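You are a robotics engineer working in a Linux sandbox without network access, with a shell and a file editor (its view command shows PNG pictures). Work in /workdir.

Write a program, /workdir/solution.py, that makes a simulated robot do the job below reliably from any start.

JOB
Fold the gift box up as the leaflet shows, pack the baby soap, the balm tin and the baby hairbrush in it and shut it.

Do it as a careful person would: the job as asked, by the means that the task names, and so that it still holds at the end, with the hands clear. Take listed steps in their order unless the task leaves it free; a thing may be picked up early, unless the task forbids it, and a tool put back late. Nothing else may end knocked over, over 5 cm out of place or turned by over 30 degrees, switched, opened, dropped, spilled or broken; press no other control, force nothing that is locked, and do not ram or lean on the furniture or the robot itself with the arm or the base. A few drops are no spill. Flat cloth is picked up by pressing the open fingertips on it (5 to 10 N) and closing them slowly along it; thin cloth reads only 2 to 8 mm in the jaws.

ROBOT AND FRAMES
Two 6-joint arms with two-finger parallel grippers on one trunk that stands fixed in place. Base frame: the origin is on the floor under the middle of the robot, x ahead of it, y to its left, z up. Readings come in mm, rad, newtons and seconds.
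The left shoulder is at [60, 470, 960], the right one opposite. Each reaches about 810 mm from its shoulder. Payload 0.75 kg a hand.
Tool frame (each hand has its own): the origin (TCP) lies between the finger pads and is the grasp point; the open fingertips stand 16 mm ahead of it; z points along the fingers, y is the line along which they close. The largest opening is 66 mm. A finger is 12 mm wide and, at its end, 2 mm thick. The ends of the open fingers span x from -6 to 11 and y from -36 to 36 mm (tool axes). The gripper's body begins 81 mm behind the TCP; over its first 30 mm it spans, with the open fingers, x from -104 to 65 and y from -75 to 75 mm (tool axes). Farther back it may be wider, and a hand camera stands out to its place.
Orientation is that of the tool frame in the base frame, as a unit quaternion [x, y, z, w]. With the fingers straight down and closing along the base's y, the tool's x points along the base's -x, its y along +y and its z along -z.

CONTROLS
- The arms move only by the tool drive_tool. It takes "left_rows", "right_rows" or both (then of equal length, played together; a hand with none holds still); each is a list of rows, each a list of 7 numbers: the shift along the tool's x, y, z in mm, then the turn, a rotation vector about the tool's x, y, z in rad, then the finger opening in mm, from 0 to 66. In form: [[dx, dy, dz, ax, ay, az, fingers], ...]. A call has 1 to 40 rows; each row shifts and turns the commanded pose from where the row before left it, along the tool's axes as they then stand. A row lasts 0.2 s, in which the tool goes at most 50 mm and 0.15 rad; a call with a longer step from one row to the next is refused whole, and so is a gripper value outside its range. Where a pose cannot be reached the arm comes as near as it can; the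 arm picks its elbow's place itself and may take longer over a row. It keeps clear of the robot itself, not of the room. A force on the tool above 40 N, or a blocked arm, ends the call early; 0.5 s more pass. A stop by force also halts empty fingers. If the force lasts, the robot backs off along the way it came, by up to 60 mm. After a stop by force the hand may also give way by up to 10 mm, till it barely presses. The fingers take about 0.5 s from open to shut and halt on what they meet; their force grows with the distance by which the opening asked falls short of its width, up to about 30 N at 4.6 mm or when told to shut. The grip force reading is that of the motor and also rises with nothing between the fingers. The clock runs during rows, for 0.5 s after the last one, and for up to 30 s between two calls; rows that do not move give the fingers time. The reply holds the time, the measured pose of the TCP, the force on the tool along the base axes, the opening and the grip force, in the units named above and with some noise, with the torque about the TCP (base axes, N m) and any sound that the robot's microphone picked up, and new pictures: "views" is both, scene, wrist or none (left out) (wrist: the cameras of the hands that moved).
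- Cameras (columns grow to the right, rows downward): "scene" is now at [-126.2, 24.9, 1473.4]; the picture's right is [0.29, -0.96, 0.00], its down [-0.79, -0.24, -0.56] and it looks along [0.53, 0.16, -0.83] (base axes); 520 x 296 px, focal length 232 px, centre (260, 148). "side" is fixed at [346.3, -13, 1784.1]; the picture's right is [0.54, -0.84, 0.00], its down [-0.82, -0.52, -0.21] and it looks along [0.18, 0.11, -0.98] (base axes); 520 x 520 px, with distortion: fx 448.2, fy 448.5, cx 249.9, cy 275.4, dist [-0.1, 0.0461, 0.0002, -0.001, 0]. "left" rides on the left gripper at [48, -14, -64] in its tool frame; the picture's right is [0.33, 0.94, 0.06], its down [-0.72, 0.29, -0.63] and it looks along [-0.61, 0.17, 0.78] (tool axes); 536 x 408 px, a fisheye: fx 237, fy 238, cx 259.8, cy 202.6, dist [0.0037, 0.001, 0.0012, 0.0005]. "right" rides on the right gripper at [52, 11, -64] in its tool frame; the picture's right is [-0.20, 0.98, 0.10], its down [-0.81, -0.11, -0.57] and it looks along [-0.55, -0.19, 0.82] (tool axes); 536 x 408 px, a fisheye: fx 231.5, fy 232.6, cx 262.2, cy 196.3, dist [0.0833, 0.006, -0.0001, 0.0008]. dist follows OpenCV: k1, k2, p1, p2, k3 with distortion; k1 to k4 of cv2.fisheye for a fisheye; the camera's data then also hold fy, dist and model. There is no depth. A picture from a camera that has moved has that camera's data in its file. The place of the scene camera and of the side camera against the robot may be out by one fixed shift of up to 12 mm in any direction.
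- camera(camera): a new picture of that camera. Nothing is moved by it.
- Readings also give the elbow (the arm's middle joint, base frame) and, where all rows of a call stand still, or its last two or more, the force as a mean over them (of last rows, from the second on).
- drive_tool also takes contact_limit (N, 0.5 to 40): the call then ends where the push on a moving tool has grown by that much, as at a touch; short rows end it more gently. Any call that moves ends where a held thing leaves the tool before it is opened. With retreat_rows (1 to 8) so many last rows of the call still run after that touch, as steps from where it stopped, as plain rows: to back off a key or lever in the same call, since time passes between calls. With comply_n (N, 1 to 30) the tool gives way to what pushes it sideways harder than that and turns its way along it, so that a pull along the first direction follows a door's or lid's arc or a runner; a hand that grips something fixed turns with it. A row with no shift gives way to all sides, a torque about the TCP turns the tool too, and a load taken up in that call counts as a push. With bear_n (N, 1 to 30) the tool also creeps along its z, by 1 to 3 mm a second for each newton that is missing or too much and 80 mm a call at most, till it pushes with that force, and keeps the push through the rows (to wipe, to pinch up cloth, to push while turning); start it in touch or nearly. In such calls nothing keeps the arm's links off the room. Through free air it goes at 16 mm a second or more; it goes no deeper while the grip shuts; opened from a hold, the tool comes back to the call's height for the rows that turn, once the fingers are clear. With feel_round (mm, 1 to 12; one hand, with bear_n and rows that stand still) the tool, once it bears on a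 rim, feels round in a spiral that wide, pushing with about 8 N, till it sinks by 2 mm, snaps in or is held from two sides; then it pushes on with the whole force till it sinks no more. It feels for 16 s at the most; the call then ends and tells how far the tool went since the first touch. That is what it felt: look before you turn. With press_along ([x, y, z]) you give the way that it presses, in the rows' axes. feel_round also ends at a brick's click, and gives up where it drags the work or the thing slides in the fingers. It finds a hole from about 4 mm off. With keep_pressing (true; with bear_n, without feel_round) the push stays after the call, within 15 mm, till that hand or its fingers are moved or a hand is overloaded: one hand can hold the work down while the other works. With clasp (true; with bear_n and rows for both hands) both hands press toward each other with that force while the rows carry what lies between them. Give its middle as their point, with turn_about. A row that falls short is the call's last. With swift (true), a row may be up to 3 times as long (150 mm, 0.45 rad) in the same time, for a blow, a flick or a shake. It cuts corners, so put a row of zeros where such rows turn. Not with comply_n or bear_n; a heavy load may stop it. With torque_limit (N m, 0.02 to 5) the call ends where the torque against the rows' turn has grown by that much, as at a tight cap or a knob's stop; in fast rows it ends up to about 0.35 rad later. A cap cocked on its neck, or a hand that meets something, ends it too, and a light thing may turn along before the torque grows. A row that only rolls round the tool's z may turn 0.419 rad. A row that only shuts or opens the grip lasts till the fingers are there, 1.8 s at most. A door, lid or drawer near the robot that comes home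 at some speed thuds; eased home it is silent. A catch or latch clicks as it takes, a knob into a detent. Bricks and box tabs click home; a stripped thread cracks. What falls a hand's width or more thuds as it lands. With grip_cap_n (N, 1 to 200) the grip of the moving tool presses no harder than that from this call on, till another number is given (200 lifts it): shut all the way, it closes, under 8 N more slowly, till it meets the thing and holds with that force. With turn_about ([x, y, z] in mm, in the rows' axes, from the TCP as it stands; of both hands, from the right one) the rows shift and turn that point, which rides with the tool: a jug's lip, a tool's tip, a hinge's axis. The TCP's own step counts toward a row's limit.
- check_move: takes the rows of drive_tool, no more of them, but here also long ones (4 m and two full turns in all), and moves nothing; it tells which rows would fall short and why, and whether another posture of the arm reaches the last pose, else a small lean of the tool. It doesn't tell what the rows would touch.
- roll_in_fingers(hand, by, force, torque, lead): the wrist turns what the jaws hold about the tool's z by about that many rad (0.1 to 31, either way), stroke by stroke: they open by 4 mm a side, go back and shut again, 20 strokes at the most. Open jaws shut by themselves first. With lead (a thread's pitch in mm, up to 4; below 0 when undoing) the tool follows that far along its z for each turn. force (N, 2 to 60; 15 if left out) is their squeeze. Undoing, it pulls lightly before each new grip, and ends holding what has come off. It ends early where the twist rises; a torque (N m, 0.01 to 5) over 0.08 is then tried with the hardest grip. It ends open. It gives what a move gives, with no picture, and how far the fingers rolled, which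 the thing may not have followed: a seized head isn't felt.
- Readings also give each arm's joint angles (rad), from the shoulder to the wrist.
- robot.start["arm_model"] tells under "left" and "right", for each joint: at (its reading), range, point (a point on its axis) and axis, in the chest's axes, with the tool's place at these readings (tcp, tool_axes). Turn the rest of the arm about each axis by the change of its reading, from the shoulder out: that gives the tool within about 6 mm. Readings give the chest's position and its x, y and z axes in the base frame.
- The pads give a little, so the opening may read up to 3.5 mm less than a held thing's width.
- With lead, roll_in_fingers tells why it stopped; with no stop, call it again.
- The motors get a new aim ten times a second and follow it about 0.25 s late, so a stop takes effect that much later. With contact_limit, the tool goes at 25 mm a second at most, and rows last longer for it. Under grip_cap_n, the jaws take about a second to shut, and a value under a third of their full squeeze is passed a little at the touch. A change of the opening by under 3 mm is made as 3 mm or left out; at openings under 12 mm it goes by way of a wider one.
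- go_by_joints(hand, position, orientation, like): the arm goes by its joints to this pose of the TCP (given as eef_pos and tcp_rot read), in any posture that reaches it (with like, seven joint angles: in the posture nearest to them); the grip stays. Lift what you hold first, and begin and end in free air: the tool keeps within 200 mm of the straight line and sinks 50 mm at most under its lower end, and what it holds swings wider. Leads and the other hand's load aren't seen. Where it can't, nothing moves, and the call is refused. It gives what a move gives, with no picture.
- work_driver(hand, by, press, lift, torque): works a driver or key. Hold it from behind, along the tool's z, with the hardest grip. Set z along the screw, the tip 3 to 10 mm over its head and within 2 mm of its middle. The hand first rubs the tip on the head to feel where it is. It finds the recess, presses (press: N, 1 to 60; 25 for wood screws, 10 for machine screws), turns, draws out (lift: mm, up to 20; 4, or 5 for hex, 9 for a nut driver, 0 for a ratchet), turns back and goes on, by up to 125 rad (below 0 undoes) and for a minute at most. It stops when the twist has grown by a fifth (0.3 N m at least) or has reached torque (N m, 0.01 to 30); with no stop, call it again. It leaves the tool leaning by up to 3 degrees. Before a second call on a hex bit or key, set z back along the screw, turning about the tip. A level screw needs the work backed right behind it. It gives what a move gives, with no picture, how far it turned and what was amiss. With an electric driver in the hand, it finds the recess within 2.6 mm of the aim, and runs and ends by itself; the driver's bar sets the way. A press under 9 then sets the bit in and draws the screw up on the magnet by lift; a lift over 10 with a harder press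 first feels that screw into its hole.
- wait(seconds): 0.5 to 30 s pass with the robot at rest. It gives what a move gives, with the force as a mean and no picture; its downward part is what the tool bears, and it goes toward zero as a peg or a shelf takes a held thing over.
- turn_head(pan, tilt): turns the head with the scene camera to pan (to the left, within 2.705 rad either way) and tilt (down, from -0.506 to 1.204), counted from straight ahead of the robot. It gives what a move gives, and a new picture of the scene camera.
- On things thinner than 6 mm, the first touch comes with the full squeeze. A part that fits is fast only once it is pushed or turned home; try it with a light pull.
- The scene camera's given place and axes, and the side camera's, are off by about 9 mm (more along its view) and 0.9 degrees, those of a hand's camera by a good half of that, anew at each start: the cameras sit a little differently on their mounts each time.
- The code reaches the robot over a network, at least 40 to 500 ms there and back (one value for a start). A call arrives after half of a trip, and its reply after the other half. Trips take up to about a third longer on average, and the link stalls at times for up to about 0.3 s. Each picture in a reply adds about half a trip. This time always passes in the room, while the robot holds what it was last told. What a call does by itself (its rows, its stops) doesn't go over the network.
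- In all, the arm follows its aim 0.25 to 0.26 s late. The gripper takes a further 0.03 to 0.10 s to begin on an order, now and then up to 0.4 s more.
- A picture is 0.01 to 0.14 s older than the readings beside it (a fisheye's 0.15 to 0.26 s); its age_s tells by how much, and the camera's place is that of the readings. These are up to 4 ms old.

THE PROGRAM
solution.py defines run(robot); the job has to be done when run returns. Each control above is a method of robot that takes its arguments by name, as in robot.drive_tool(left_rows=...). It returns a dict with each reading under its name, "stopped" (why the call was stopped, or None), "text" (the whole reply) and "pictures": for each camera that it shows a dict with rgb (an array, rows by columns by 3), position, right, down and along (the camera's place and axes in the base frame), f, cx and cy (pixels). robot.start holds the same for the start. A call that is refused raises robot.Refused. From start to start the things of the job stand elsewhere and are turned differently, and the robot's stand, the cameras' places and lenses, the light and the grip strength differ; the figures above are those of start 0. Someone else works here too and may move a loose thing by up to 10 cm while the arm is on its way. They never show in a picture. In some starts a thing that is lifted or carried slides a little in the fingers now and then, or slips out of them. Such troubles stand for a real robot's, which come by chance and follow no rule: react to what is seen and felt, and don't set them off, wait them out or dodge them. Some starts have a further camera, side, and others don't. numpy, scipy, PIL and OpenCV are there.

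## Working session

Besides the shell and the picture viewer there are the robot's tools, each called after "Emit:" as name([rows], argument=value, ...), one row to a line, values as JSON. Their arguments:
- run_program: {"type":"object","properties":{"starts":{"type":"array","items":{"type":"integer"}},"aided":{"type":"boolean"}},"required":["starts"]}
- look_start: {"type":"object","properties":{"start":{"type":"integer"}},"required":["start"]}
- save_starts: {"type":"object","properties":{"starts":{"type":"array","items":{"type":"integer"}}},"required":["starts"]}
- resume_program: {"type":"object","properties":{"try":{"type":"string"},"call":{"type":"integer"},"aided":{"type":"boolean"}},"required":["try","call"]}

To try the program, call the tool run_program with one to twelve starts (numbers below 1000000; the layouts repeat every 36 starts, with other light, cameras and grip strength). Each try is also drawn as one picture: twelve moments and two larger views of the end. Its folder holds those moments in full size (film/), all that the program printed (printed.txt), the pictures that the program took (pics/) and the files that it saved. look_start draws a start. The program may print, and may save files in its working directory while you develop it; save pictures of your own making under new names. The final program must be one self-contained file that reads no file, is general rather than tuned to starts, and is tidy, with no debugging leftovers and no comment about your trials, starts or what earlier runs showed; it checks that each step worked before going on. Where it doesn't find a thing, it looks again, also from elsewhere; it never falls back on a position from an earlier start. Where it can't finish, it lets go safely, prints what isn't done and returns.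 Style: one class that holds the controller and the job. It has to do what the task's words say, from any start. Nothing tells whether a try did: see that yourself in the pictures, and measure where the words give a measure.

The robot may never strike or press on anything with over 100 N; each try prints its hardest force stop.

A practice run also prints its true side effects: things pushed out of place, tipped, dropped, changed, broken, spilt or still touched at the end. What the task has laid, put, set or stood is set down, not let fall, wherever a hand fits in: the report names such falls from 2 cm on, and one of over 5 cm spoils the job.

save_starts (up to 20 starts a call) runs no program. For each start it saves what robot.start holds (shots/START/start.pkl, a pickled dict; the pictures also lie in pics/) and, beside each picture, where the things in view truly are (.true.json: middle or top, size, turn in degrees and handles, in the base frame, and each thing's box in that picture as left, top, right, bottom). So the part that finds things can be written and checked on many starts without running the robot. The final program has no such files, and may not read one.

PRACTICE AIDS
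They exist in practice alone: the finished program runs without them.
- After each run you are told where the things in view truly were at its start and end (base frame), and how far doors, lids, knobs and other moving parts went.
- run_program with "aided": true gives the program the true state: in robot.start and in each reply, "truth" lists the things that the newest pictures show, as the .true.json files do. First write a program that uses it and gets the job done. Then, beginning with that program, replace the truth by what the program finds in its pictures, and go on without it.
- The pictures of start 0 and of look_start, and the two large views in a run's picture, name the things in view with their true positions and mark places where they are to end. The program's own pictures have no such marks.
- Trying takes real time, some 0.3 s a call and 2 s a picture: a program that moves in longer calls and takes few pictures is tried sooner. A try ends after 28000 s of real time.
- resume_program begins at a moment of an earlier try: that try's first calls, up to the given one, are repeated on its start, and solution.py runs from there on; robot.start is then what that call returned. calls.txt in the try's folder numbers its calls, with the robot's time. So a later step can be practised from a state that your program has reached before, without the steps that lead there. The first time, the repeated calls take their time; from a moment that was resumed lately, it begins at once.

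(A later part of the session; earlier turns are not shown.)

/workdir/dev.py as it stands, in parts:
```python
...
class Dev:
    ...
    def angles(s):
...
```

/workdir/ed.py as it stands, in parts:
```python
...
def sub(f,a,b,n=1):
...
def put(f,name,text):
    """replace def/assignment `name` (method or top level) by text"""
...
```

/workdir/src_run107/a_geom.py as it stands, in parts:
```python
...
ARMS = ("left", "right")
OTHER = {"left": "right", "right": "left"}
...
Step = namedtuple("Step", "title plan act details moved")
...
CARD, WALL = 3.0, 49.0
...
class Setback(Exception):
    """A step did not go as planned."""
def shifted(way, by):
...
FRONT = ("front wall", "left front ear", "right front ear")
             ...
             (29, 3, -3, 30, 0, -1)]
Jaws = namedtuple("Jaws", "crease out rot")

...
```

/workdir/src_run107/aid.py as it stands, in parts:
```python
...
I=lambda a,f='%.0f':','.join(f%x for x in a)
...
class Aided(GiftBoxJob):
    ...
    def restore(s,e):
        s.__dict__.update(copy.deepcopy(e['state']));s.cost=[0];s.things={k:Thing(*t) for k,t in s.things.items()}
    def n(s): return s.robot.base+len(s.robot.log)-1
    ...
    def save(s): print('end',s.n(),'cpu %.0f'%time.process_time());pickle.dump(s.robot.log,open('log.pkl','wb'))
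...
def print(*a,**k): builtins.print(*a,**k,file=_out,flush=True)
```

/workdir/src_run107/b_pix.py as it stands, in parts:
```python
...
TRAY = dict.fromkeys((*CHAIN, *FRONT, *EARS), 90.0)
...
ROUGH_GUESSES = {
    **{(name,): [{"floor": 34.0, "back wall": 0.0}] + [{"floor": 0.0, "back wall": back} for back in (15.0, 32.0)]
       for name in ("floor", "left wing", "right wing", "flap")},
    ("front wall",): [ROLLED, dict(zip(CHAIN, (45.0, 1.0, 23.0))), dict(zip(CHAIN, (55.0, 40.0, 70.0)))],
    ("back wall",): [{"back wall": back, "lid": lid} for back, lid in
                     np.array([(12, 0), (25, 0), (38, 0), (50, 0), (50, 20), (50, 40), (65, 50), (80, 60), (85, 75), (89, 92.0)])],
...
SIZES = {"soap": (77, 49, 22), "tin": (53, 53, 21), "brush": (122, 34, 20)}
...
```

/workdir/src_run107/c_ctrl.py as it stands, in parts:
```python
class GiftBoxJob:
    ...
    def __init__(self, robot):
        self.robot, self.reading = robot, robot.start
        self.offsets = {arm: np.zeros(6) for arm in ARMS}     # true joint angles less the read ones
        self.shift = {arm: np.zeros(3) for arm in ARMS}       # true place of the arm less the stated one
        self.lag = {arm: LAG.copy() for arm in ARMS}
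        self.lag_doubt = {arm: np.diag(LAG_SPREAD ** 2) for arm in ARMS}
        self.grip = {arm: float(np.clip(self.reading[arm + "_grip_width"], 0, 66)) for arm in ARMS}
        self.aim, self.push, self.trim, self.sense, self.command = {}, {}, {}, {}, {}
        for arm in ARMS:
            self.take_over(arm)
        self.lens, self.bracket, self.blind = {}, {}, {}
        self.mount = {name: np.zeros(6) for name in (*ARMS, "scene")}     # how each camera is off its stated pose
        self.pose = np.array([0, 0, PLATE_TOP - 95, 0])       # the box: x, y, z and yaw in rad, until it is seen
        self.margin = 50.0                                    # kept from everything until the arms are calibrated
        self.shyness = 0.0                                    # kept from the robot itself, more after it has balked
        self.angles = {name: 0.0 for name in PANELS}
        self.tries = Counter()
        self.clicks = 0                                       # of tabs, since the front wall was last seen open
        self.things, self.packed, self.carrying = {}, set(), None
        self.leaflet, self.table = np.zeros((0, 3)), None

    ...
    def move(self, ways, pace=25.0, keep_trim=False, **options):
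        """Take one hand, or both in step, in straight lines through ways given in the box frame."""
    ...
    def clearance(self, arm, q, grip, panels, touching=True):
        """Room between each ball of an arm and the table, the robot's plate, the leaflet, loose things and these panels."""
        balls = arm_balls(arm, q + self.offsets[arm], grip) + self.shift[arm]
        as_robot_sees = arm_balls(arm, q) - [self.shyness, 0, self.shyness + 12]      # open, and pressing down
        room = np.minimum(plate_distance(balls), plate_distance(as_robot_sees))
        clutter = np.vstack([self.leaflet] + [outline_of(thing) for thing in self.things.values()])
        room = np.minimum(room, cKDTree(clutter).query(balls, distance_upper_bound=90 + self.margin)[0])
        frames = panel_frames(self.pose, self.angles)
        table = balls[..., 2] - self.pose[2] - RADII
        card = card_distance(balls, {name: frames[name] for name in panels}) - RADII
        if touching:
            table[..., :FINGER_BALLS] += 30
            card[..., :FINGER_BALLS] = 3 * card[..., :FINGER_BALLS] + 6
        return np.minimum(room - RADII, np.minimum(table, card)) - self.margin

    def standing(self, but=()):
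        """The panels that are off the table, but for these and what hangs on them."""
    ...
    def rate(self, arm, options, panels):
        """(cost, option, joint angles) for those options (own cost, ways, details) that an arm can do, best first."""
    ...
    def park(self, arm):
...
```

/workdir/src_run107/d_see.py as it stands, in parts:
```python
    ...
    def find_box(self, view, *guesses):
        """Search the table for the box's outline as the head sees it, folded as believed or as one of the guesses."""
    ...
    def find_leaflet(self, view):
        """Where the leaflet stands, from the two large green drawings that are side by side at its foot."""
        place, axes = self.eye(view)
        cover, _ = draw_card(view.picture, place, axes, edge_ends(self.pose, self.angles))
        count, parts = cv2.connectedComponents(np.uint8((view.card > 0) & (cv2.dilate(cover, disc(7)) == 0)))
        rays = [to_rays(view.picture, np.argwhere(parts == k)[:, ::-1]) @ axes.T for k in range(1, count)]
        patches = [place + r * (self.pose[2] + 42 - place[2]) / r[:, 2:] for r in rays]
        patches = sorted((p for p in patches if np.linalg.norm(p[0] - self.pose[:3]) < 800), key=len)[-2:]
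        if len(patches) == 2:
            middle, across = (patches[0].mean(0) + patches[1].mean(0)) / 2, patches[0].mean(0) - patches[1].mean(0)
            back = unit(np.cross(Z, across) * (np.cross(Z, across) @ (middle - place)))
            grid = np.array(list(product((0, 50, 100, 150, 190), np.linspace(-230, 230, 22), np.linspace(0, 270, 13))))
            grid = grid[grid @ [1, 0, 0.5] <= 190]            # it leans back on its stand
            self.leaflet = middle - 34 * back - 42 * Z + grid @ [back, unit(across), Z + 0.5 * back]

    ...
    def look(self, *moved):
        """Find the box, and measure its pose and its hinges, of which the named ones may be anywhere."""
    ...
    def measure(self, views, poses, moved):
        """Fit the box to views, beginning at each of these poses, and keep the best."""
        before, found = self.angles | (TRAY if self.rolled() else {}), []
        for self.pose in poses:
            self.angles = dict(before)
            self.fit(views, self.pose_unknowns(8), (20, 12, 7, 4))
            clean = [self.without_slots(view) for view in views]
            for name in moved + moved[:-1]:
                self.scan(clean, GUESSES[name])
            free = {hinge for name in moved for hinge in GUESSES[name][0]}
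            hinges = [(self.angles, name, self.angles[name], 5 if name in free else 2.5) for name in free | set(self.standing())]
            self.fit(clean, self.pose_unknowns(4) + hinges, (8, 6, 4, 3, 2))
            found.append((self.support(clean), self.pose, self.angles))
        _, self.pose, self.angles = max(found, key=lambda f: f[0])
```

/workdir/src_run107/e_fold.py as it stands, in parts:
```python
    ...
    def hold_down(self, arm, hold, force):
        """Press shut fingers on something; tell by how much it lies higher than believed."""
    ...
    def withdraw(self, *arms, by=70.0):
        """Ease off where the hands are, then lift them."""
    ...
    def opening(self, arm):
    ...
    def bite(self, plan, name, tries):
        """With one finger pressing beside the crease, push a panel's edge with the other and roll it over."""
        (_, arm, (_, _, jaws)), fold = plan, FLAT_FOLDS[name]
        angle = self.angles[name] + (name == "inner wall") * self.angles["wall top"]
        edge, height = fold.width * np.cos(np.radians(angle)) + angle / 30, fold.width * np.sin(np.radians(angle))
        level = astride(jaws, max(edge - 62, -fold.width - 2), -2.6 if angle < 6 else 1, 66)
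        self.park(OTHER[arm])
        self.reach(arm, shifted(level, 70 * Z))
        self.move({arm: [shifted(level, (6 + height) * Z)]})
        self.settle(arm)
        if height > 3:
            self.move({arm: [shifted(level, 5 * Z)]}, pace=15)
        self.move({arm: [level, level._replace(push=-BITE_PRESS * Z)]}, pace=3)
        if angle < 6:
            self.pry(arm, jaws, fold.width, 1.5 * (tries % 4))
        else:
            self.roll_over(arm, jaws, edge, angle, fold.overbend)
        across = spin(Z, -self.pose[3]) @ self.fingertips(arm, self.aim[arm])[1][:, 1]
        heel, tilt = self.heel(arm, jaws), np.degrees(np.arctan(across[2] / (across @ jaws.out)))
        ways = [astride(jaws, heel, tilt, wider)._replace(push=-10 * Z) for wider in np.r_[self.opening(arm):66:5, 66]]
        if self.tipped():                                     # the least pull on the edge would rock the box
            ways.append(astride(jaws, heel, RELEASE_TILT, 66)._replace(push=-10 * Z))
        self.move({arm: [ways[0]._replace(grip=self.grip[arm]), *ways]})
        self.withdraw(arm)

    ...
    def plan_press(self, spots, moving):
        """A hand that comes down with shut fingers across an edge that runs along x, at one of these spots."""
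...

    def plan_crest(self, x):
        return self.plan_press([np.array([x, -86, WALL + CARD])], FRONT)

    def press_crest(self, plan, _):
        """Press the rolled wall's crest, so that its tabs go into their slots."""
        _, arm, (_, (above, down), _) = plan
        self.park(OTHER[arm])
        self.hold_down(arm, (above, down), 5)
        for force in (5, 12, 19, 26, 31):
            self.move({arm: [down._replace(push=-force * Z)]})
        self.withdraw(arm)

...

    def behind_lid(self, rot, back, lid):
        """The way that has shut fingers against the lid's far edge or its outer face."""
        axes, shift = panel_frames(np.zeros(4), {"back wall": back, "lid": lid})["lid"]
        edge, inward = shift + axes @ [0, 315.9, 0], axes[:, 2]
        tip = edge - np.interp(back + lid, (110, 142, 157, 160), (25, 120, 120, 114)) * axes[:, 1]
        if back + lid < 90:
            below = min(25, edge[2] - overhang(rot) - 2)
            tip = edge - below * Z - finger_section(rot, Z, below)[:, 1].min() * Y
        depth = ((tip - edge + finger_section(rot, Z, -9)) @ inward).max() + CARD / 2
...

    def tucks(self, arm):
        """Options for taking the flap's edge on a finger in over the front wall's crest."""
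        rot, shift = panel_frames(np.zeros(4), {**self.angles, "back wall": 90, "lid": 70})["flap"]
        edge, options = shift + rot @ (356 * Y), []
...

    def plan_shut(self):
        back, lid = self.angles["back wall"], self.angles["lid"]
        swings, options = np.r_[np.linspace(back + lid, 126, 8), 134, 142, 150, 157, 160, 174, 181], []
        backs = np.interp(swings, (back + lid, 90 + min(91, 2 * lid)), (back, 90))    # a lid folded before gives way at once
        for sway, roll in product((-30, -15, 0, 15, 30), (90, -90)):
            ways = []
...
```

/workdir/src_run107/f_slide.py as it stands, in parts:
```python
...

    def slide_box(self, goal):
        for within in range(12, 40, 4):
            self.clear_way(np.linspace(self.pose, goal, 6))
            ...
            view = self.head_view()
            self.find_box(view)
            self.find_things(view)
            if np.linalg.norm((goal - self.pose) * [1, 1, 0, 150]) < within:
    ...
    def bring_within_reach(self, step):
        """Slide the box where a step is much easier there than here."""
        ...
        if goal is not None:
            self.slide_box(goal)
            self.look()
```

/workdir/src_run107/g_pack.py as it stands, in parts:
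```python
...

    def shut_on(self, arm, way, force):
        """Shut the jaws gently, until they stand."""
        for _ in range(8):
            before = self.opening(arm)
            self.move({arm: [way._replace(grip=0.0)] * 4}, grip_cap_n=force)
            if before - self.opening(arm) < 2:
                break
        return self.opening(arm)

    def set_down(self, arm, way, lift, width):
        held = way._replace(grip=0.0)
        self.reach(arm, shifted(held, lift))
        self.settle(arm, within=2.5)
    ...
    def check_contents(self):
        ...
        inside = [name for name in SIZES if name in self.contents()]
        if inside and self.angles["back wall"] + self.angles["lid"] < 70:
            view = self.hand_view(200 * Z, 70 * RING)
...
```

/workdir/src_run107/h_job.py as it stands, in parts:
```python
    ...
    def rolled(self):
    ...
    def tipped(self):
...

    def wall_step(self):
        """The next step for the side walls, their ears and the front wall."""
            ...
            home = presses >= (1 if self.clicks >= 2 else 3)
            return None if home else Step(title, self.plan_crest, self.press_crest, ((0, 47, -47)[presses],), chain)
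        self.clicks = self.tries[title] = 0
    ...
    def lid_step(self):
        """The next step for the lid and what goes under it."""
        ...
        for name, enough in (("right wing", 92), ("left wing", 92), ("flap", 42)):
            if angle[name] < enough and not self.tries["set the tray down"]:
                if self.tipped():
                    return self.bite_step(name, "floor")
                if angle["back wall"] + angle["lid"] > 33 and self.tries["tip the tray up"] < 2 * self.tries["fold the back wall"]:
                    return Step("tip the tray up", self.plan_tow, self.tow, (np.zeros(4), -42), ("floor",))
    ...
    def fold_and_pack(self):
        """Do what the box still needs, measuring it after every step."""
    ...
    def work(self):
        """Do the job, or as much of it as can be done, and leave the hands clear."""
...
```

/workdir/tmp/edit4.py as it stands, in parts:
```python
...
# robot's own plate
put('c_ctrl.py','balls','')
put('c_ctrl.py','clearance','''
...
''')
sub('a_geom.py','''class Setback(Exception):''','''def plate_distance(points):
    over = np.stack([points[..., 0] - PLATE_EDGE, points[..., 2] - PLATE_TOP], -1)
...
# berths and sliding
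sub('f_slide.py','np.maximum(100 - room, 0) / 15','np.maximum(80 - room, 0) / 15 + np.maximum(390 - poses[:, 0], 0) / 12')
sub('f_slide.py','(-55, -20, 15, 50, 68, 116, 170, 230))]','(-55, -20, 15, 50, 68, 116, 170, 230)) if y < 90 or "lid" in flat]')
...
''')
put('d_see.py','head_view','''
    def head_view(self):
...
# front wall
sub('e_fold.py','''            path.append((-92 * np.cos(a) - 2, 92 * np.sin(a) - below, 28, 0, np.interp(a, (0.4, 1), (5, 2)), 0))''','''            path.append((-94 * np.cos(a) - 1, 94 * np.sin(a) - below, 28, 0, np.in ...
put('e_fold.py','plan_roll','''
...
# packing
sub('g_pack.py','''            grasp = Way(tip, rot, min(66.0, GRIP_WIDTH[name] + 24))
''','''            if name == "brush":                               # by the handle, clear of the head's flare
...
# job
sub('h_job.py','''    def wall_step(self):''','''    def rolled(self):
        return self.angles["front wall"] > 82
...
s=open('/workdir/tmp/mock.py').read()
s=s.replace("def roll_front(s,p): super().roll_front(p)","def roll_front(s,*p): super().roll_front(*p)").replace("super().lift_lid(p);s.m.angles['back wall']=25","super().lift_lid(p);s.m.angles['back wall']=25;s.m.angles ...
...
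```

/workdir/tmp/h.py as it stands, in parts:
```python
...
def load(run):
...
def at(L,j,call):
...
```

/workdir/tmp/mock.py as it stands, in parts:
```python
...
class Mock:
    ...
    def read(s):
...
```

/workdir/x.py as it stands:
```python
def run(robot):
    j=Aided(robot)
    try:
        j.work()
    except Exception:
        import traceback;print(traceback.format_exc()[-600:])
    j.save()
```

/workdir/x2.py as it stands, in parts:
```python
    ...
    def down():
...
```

```bash
cd /workdir && export OMP_NUM_THREADS=1 && cat tmp/lg.py tmp/c11.py && python tmp/c11.py $(ls runs | grep '^107_') ; grep -h -B3 -A6 'pack the tin . right: Setback' runs/107_start2{20,28}/out.txt | cut -c1-150
```

```text
import pickle,glob,sys
L=pickle.load(open(glob.glob(f'/workdir/runs/{sys.argv[1]}*')[0]+'/log.pkl','rb'))
I=lambda a,f='%.0f':','.join(f%x for x in a)
for i in range(int(sys.argv[2]),min(len(L),int(sys.argv[3])+1)):
    r=L[i]['r']
    if 'clock' in r: print(i,L[i]['tag'][:5],r['clock'],*[f"{a[0]}({I(r[a+'_eef_pos'])}) F({I(r[a+'_force'])}) w{r[a+'_grip_width']} g{r[a+'_gripper_force']}" for a in sys.argv[4:] or ('left','right')],r['stopped'] or '')
# brush grasps: posture, place of the tips against the true brush, outcome
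exec(open('/workdir/tmp/h.py').read())
for d in sorted(sum((glob.glob(f'/workdir/runs/{r}*') for r in sys.argv[1:]),[])):
    L,j=load(d.split('/')[-1]);T=None;B=None;R=[]
    for i,e in enumerate(L):
        if 'state' in e: j.restore(e)
        for t in e['r'].get('truth') or []:
            if t['name']=='baby hairbrush': T=t
        r=e['r']
        if 'left_force' not in r: continue
        if R and T:
            p=R[-1]
            for a in ARMS:
                if 12<p[a+'_grip_width']<27 and np.linalg.norm(np.subtract(p[a+'_eef_pos'],T['centre']))<45 and r[a+'_eef_pos'][2]-p[a+'_eef_pos'][2]>15:
                    j.reading=p;tip,rot=j.fingertips(a);H=turn(Z,T['yaw']);m=H.T@rot
                    print(d[-3:],i,a[0],'lean %.0f sway %.0f yaw %.0f'%tuple(np.degrees(np.arcsin([m[0,2],abs(m[2,1]),m[0,1]]))),'z %.1f'%(tip[2]-j.pose[2]-overhang(rot)),'w',p[a+'_grip_width'],r[a+'_grip_width'],'Fz',p[a+'_force'][2])
        R.append(r)
216 64 r lean 0 sway 0 yaw -0 z -1.7 w 15.6 15.6 Fz 9.9
218 86 r lean -28 sway 16 yaw 1 z 0.4 w 17.0 15.4 Fz 1.5
220 64 r lean 0 sway 0 yaw 0 z 0.4 w 15.5 15.5 Fz 6.7
221 126 r lean 29 sway 16 yaw -1 z 4.0 w 17.9 17.3 Fz 2.7
228 103 r lean -0 sway 0 yaw -1 z 0.3 w 15.5 15.5 Fz 5.1
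233 84 r lean -0 sway 0 yaw 0 z 0.6 w 15.6 15.3 Fz 5.6
234 103 r lean 28 sway 10 yaw 1 z 2.6 w 15.5 15.5 Fz 4.1
235 63 r lean 27 sway 0 yaw 1 z -0.5 w 15.5 15.5 Fz 2.1
237 99 r lean 39 sway 20 yaw -0 z 4.9 w 15.4 15.4 Fz 4.5
238 66 r lean -0 sway 0 yaw 1 z -1.1 w 15.4 15.4 Fz 6.5
239 64 r lean -0 sway 0 yaw -0 z 1.2 w 15.5 15.5 Fz 8.4
239 71 r lean -0 sway 1 yaw -0 z 0.7 w 26.0 29.3 Fz 25.1
239 1094 r lean -20 sway 8 yaw -5 z 2.0 w 21.7 0.0 Fz 25.3
240 96 r lean -19 sway 24 yaw -1 z 5.0 w 19.1 15.6 Fz 2.3
1383 see brush 395,0,344 0.82 err -1,-1,-1
1387 see tin 472,-353,0 0.70 err 3,-3
   ! 1395 row 8 (right hand): the held thing left the tool
1397 pack the tin 2 right: Setback: stopped in row 8 (right hand): the held thing left the tool; the commanded pose is now the measured one
1409 look wt=90/86 bw=28/33 lid=4/-1
1415 see tin 485,-206,0 0.74 err 2,-3
1418 see soap 462,67,74 0.86 err -0,3,-1
1418 see brush 396,-1,344 0.80 err 1,-2,-1
1422 see tin 485,-204,0 0.66 err 2,-1
1433 laid tin 389,89,285
--
1362 see brush 448,35,86 0.79 err 2,3,0
1366 see tin 287,-292,0 0.43 err 2,-0
   ! 1373 row 8 (right hand): the held thing left the tool
1375 pack the tin 1 right: Setback: stopped in row 8 (right hand): the held thing left the tool; the commanded pose is now the measured one
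1387 look bw=32/37 lid=4/-1
1393 see tin 292,-288,0 0.59 err 3,-1
1396 see soap 365,-6,180 0.82 err -5,-2,1
1396 see brush 446,35,86 0.78 err -0,3,0
1399 see tin None 0.41 
1405 see tin 290,-288,0 0.77 err 2,-1
```

```bash
cd /workdir && export OMP_NUM_THREADS=1 && python tmp/lg.py 107_start239 58 72 right | cut -c1-80; python tmp/lg.py 107_start239 1084 1096 right | cut -c1-80;  python tmp/lg.py 107_start239 1122 1128 right | cut -c1-80; python tmp/lg.py 107_start239 1181 1189 right | cut -c1-80; echo 220;  python tmp/lg.py 107_start220 1293 1299 right | cut -c1-80; grep ' cal ' runs/107_start2{39,20}/out.txt
```

```text
58 drive 125.9 r(533,-201,815) F(-2,-2,1) w42.0 g0.0 
59 drive 127.3 r(531,-202,786) F(2,-0,1) w42.0 g0.1 
60 drive 128.9 r(529,-200,760) F(-0,0,3) w42.0 g0.1 
61 drive 131.2 r(532,-202,760) F(1,-0,11) w21.1 g5.1 
62 drive 133.0 r(532,-202,760) F(1,1,9) w15.5 g6.5 
63 drive 134.8 r(532,-202,760) F(2,0,8) w15.5 g7.0 
64 drive 136.5 r(530,-201,799) F(-0,0,-2) w15.5 g6.9 
65 drive 139.3 r(374,-363,800) F(3,1,-2) w15.5 g7.1 
66 drive 140.4 r(378,-367,797) F(-2,-0,0) w15.5 g7.4 
67 drive 141.8 r(376,-366,800) F(2,0,-1) w15.5 g7.5 
68 drive 143.4 r(377,-366,770) F(-0,-0,1) w15.5 g6.9 
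69 drive 144.5 r(376,-366,760) F(-5,-2,19) w15.3 g7.2 
70 drive 146.1 r(373,-369,761) F(-14,-6,25) w26.0 g0.0 
71 drive 148.0 r(375,-372,840) F(1,0,-2) w29.3 g0.0 
72 drive 152.4 r(263,-421,1082) F(0,1,-1) w29.3 g0.1 
1084 drive 2571.9 r(381,-375,814) F(-3,-0,1) w41.9 g0.0 
1085 drive 2573.3 r(382,-372,789) F(1,0,1) w41.9 g0.1 
1086 drive 2574.5 r(383,-372,790) F(2,-0,-1) w41.9 g0.0 
1087 drive 2575.6 r(383,-372,790) F(2,0,-2) w41.9 g0.1 
1088 drive 2576.8 r(383,-372,792) F(2,-1,-2) w41.9 g0.0 
1089 drive 2578.3 r(381,-372,764) F(0,-1,6) w42.0 g0.5 
1090 drive 2580.5 r(377,-377,762) F(-11,-8,19) w28.1 g5.3 
1091 drive 2582.3 r(376,-378,762) F(-12,-9,17) w24.4 g6.2 
1092 drive 2584.0 r(375,-379,762) F(-13,-10,25) w22.3 g7.2 
1093 drive 2585.8 r(375,-379,762) F(-14,-11,25) w21.7 g7.1 
1094 drive 2588.0 r(383,-371,834) F(1,0,-2) w0.0 g17.7 
1095 drive 2595.2 r(388,-14,839) F(-2,-4,0) w0.0 g18.0 
1096 drive 2596.3 r(395,-14,838) F(-3,-5,1) w0.0 g18.4 
1122 drive 2653.7 r(384,-363,794) F(0,-0,-2) w41.7 g0.1 
1123 drive 2654.9 r(382,-365,794) F(2,1,-1) w41.7 g0.1 
1124 drive 2656.0 r(380,-365,792) F(0,-1,2) w41.7 g0.1 
1125 drive 2657.6 r(380,-366,765) F(-2,0,4) w42.0 g1.2 
1126 drive 2659.4 r(377,-368,764) F(-17,-3,28) w32.8 g5.9 
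1127 drive 2661.3 r(375,-370,764) F(-18,-6,28) w27.9 g7.2 
1128 drive 2663.1 r(375,-370,764) F(-20,-5,30) w28.0 g7.7 
1181 drive 2760.3 r(376,-371,765) F(0,-0,0) w42.0 g0.1 
1182 drive 2762.1 r(371,-375,762) F(-10,-5,15) w30.9 g4.5 
1183 drive 2763.8 r(370,-376,762) F(-12,-7,16) w25.3 g5.8 
1184 drive 2765.6 r(368,-377,762) F(-12,-10,22) w22.0 g7.3 
1185 drive 2767.4 r(368,-378,761) F(-13,-10,24) w20.9 g6.7 
1186 drive 2769.5 r(378,-372,832) F(0,1,-3) w15.5 g6.8 
1187 drive 2776.9 r(389,-15,840) F(-0,-1,1) w15.5 g7.2 
1188 drive 2779.0 r(396,-13,836) F(-1,-2,0) w15.5 g6.7 
1189 drive 2780.3 r(395,-13,836) F(1,2,-1) w15.5 g6.6 
220
1293 drive 3262.3 r(381,-375,786) F(1,0,2) w42.0 g0.0 
1294 drive 3263.7 r(382,-374,790) F(2,2,-1) w42.0 g0.0 
1295 drive 3265.1 r(380,-375,787) F(1,1,0) w42.0 g0.0 
1296 drive 3266.4 r(380,-374,790) F(2,0,-1) w42.0 g0.0 
1297 drive 3268.1 r(379,-375,761) F(-6,-2,18) w40.9 g0.0 
1298 drive 3270.1 r(381,-373,761) F(-1,-0,17) w35.1 g5.9 
1299 drive 3272.0 r(381,-373,761) F(-1,1,16) w35.1 g5.7 
runs/107_start239/out.txt:35 cal 432,271,746,7 err 5,0,-0 -0.9,-0.2,0.2,2.4,1.2,-0.5 9,2,0 -0.7,-0.2,-0.3,2.7,-1.6,1.2 -0,-3,-0 cpu 3
runs/107_start239/out.txt:206 cal 415,22,746,-0 err 6,-0,-0 -0.9,-0.2,0.1,2.4,1.1,-0.3 8,3,0 -0.6,-0.1,-0.5,2.6,-1.5,1.2 -1,-3,-0 cpu 43
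runs/107_start220/out.txt:35 cal 525,183,745,-4 err 6,-0,-0 -0.4,0.3,-0.8,0.9,-0.2,-2.5 -0,2,-0 0.4,-0.0,-0.1,-0.3,-2.1,2.4 0,-1,1 cpu 3
runs/107_start220/out.txt:227 cal 462,-15,745,-0 err 6,0,0 -0.4,0.2,-0.8,0.9,-0.2,-2.6 -0,2,-1 0.4,-0.0,-0.1,-0.3,-2.1,2.4 0,-1,1 cpu 47
```

```bash
cd /workdir && export OMP_NUM_THREADS=1 && cat > tmp/e1.py <<'EOF'
import sys;sys.path.insert(0,'/workdir')
from ed import *
sub('c_ctrl.py','''        self.tries = Counter()
''','''        self.tries = Counter()
        self.bent = Counter()                                 # the farthest that the jaws have felt each hinge go
''')
sub('e_fold.py','''        angle = self.angles[name] + (name == "inner wall") * self.angles["wall top"]
''','''        angle = min(self.angles[name] + (name == "inner wall") * self.angles["wall top"], fold.overbend - 63)
''')
sub('e_fold.py','''(across @ jaws.out)))
''','''(across @ jaws.out)))
        spanned = (self.opening(arm) + heel * np.cos(np.radians(tilt))) / fold.width
        self.bent[name] = max(self.bent[name], tilt + np.degrees(np.arccos(np.clip(spanned, -1, 1))))
''')
sub('h_job.py','''            if angle[name] < enough and not self.tries["set the tray down"]:
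''','''            set_well = angle[name] >= enough and self.bent[name] >= 120 - 4 * self.tries[f"fold the {name}"]
            if not set_well and not self.tries["set the tray down"]:
''')
sub('e_fold.py','''{**self.angles, "back wall": 90, "lid": 70}''','''{"back wall": 90, "lid": 70, "flap": 60}''')
sub('d_see.py','''        before, found = self.angles | (TRAY if self.rolled() else {}), []
''','''        before, found = self.angles | (TRAY if self.rolled() else {}), []
        locked = TRAY if self.rolled() and "front wall" not in moved else {}
''')
sub('d_see.py','''self.pose, self.angles))
        _, self.pose, self.angles = max''','''self.pose, self.angles | locked))
        _, self.pose, self.angles = max''')
put('g_pack.py','shut_on','''
    def shut_on(self, arm, way, force):
        """Shut the jaws gently until they stand, easing them off what they bear on."""
        for _ in range(10):
            before = self.opening(arm)
            self.move({arm: [way._replace(grip=0.0)] * 4}, grip_cap_n=force)
            if self.reading[arm + "_force"][2] > 12:
                way = shifted(way, Z)
            elif before - self.opening(arm) < 2:
                break
        return self.opening(arm)
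''')
sub('f_slide.py','''    def slide_box(self, goal):
''','''    def slide_box(self, goal, *loose):
''')
sub('f_slide.py','''            self.find_box(view)
''','''            self.find_box(view, *ROUGH_GUESSES.get(loose, ()))
''')
sub('f_slide.py','''            self.slide_box(goal)
            self.look()''','''            loose = ["floor"] * bool(self.tipped())
            self.slide_box(goal, *loose)
            self.look(*loose)
            if loose and not self.tipped():
                raise Setback("the tray has rocked down")''')
sub('e_fold.py','''    def behind_lid(self, rot, back, lid):
''','''    def behind_lid(self, rot, back, lid):
''')
sub('e_fold.py','''        tip = edge - np.interp(back + lid, (110, 142, 157, 160), (25, 120, 120, 114)) * axes[:, 1]
''','''        tip = edge - np.interp(back + lid, *(LOW_PUSH if self.angles["lid"] > 18 else HIGH_PUSH)) * axes[:, 1]
''')
sub('e_fold.py','''        backs = np.interp(swings, (back + lid, 90 + min(91, 2 * lid)), (back, 90))    # a lid folded before gives way at once
''','''        backs = np.interp(swings, (back + lid, min(181, 90 + lid + min(lid, 10))), (back, 90))
''')
sub('a_geom.py','''Jaws = namedtuple''','''# How far from its edge the lid is pushed, by its slope. Once its crease has given, only a low push takes the back wall along.
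HIGH_PUSH = (110, 142, 157, 160), (25, 120, 120, 114)
LOW_PUSH = (85, 90, 142, 157, 160), (25, 150, 150, 120, 114)
Jaws = namedtuple''')
EOF
python tmp/e1.py && sh mk2.sh x.py && cat > tmp/t1.py <<'EOF'
exec(open('/workdir/tmp/h.py').read())
L,j=load('107_start221')
for c,ang in ((1135,{}),(1176,{}),(1205,{}),(1176,{'lid':25}),(1176,{'lid':38})):
    at(L,j,c);j.angles.update(ang);j.bent=Counter()
    try: p=j.plan_shut()
    except Setback as e: print(c,e);continue
    print(c,'%.1f'%p[0],p[1],I([j.angles['back wall'],j.angles['lid']]),*[I((w.tip-33*w.rot[:,1]*np.sign(w.rot[1,1]))[1:]) for w in p[2][2]])
EOF
python tmp/t1.py
```

```text
1135 3.2 left 35,1 315,196 315,106 270,106 237,143 196,172 151,191 106,199 68,198 39,180 34,134 39,108 50,85 45,79 42,73 35,73 31,59 30,51
1176 13.6 left 47,47 172,152 172,62 127,62 123,64 118,66 114,67 109,68 104,69 100,70 95,70 86,69 78,68 58,73 42,74 35,74 31,60 30,52
1205 out of reach
1176 13.6 left 47,25 224,268 224,178 179,178 152,187 127,192 113,70 105,72 97,73 88,73 80,72 77,70 74,68 58,73 42,74 35,74 31,60 30,52
1176 13.6 left 47,38 186,276 186,186 141,186 125,64 120,67 114,69 107,70 101,71 95,72 88,71 80,70 74,68 58,73 42,74 35,74 31,60 30,52
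```

```bash
cd /workdir && export OMP_NUM_THREADS=1 && cat > tmp/t1.py <<'EOF'
exec(open('/workdir/tmp/h.py').read())
L,j=load('107_start221')
for c in (1176,1205):
    at(L,j,c);j.bent=Counter()
    print(I(j.pose*[1,1,1,57.3]),[('%.1f'%r[0]) for r in j.rate('right',j.tucks('right'),j.standing())[:3]])
    j.slide_box=lambda g,*a:print('goal',I(g*[1,1,1,57.3]));j.look=lambda *a:0
    j.bring_within_reach(j.lid_step())
    for r in j.rate('right',j.tucks('right'),[])[:2]:
        room=j.clearance('right',r[2],[0]*4,j.standing());print(r[0],room.min(1),room.argmin(1))
    print(j.angles)
EOF
python tmp/t1.py
```

```text
490,-55,735,29 ['0.5', '1.5', '1.9']
0.4648760330578512 [122.87  32.81  76.79  72.06] [0 0 8 8]
1.4648760330578512 [122.41  30.18  75.4   70.71] [ 0  0 17 17]
{'floor': np.float64(-0.3094357773081264), 'left side': np.float64(88.59087870784734), 'right side': np.float64(92.42070972178324), 'left front ear': np.float64(90.0), 'right front ear': np.float64(90.0), 'left back ear': np.float64(89.6940381184652), 'right back ear': np.float64(89.34191408533377), 'front wall': np.float64(90.84135440189324), 'wall top': np.float64(90.08396316900703), 'inner wall': np.float64(90.0), 'back wall': np.float64(47.229319119024396), 'lid': np.float64(47.45740668125303), 'left wing': np.float64(95.74071842785305), 'right wing': np.float64(97.2728170783081), 'flap': np.float64(58.90410435070148)}
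493,-60,735,29 ['0.5', '1.5', '1.9']
0.4648760330578512 [122.87  32.79  76.96  72.21] [0 0 8 8]
1.4648760330578512 [122.41  30.21  75.56  70.86] [ 0  0 17 17]
{'floor': np.float64(-0.3094357773081264), 'left side': np.float64(88.87890478441176), 'right side': np.float64(92.51779844491588), 'left front ear': np.float64(90.0), 'right front ear': np.float64(90.0), 'left back ear': np.float64(92.6298221503752), 'right back ear': np.float64(93.95194193411169), 'front wall': np.float64(91.17816504177833), 'wall top': np.float64(89.85616295020333), 'inner wall': np.float64(90.0), 'back wall': np.float64(50.2820896202831), 'lid': np.float64(43.64434462375945), 'left wing': np.float64(95.98474104117112), 'right wing': np.float64(98.76882984788347), 'flap': np.float64(86.19622238261424)}
```

```bash
cd /workdir && export OMP_NUM_THREADS=1 && cat > tmp/e1.py <<'EOF'
import sys;sys.path.insert(0,'/workdir')
from ed import *
sub('c_ctrl.py','''for thing in self.things.values()])
''','''for thing in self.things.values() if self.packed < set(SIZES)])
''')
sub('aid.py','''s.__dict__.update(copy.deepcopy(e['state']));''','''s.__dict__.update(copy.deepcopy(e['state']));s.bent=e['state'].get('bent',Counter());''')
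EOF
python tmp/e1.py && sh mk2.sh x.py && cat > tmp/t1.py <<'EOF'
exec(open('/workdir/tmp/h.py').read())
L,j=load('107_start221')
for c,ang in ((1135,{}),(1176,{}),(1205,{}),(1176,{'lid':25}),(1176,{'lid':38}),(1176,{'lid':70,'back wall':85}),(1176,{'lid':85,'back wall':88}),(1176,{'lid':60,'back wall':70})):
    at(L,j,c);j.angles.update(ang);j.bent=Counter()
    try: p=j.plan_shut()
    except Setback as e: print(c,e);continue
    print(c,'%.1f'%p[0],p[1],I([j.angles['back wall'],j.angles['lid']]),*[I((w.tip-33*w.rot[:,1]*np.sign(w.rot[1,1]))[1:]) for w in p[2][2]])
EOF
python tmp/t1.py
cat > xr.py <<'EOF'
def run(robot):
    j=None
    for run_,call in RESUMES if robot.start.get('clock',1)>0 else ():
        L=pickle.load(open(f'/workdir/runs/{run_}/log.pkl','rb'));t=[e['r'] for e in L[:call+1] if 'left_eef_pos' in e['r']][-1];del L
        if all(np.abs(np.subtract(t[a+'_eef_pos'],robot.start[a+'_eef_pos'])).max()<3 for a in ARMS): j=Aided(robot,(run_,call));break
    try:
        if j: body(j,run_,call)
        else: j=Aided(robot);j.work()
    except Exception:
        import traceback;print(traceback.format_exc()[-600:])
    j.save()
EOF
cat xr.py > x2.py; cat >> x2.py <<'EOF'
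RESUMES=[('107_start221',1176)]
def body(j,run_,call):
    j.loud=['shut'];j.fold_and_pack()
EOF
sh mk2.sh x2.py
```

```text
1135 3.2 left 35,1 315,196 315,106 270,106 237,143 196,172 151,191 106,199 68,198 39,180 34,134 39,108 50,85 45,79 42,73 35,73 31,59 30,51
1176 0.9 left 47,47 171,152 171,62 126,62 122,64 117,65 113,67 108,68 103,69 99,69 94,69 85,69 77,67 57,72 42,73 35,73 31,59 30,51
1205 0.9 left 50,44 170,153 170,63 125,63 120,65 115,67 111,68 106,69 101,70 96,70 91,70 83,69 74,67 57,72 42,73 35,73 31,59 30,51
1176 0.9 left 47,25 221,268 221,178 176,178 150,187 126,192 113,70 104,72 96,73 87,73 79,71 76,69 73,67 57,72 42,73 35,73 31,59 30,51
1176 0.9 left 47,38 186,276 186,186 141,186 125,64 119,67 113,69 107,70 100,71 94,71 88,71 79,69 73,67 57,72 42,73 35,73 31,59 30,51
1176 out of reach
1176 out of reach
1176 2.6 left 70,60 139,158 139,68 94,68 95,68 95,68 95,68 95,68 96,68 96,68 96,69 91,67 84,66 63,72 43,73 35,73 31,59 30,51
```

```bash
cd /workdir && export OMP_NUM_THREADS=1 && cat > tmp/e1.py <<'EOF'
import sys;sys.path.insert(0,'/workdir')
from ed import *
put('e_fold.py','plan_crest','''
    def plan_home(self, x, y, _):
        return self.plan_press([np.array([x, y, WALL + CARD])], [*FRONT, "back wall"])
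''')
put('e_fold.py','press_crest','''
    def press_home(self, plan, _x, _y, most):
        """Press on the top of the box: on the rolled wall, so that its tabs go into their slots, or on the lid."""
        _, arm, (_, (above, down), _) = plan
        self.park(OTHER[arm])
        self.hold_down(arm, (above, down), 5)
        for force in (*range(5, most, 7), most):
            self.move({arm: [down._replace(push=-force * Z)]})
        self.withdraw(arm)
''')
sub('h_job.py','''self.plan_crest, self.press_crest, ((0, 47, -47)[presses],), chain)''','''self.plan_home, self.press_home, ((0, 47, -47)[presses], -86, 31), chain)''')
sub('h_job.py','''        angle = self.angles
        if angle["back wall"] + angle["lid"] > 175:
            return None
''','''        angle = self.angles
        if self.lid_slope() > 150:
            shut = self.lid_slope() > (170 if self.tries[title := "press the lid down"] else 175)
            return None if shut else Step(title, self.plan_home, self.press_home, (0, -72, 12), ("back wall",))
''')
sub('h_job.py','''angle["back wall"] + angle["lid"] > 33''','''self.lid_slope() > 33''')
sub('g_pack.py','''self.angles["back wall"] + self.angles["lid"] < 70''','''self.lid_slope() < 70''')
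sub('h_job.py','''    def wall_step(self):''','''    def lid_slope(self):
        return self.angles["back wall"] + self.angles["lid"]

    def wall_step(self):''')
sub('e_fold.py','''        back, lid = self.angles["back wall"], self.angles["lid"]
''','''        back, lid = min(self.angles["back wall"], 70), min(self.angles["lid"], 50)
''')
EOF
python tmp/e1.py && sh mk2.sh x.py && python tmp/t1.py | cut -c1-150 && sh mk2.sh x2.py && cp -r src src_run108
```

```text
1135 3.2 left 35,1 315,196 315,106 270,106 237,143 196,172 151,191 106,199 68,198 39,180 34,134 39,108 50,85 45,79 42,73 35,73 31,59 30,51
1176 0.9 left 47,47 171,152 171,62 126,62 122,64 117,65 113,67 108,68 103,69 99,69 94,69 85,69 77,67 57,72 42,73 35,73 31,59 30,51
1205 0.9 left 50,44 170,153 170,63 125,63 120,65 115,67 111,68 106,69 101,70 96,70 91,70 83,69 74,67 57,72 42,73 35,73 31,59 30,51
1176 0.9 left 47,25 221,268 221,178 176,178 150,187 126,192 113,70 104,72 96,73 87,73 79,71 76,69 73,67 57,72 42,73 35,73 31,59 30,51
1176 0.9 left 47,38 186,276 186,186 141,186 125,64 119,67 113,69 107,70 100,71 94,71 88,71 79,69 73,67 57,72 42,73 35,73 31,59 30,51
1176 out of reach
1176 out of reach
1176 2.6 left 70,60 143,160 143,70 98,70 98,70 97,70 96,70 95,70 94,70 94,70 93,70 85,69 78,67 57,72 42,73 35,73 31,59 30,51
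```

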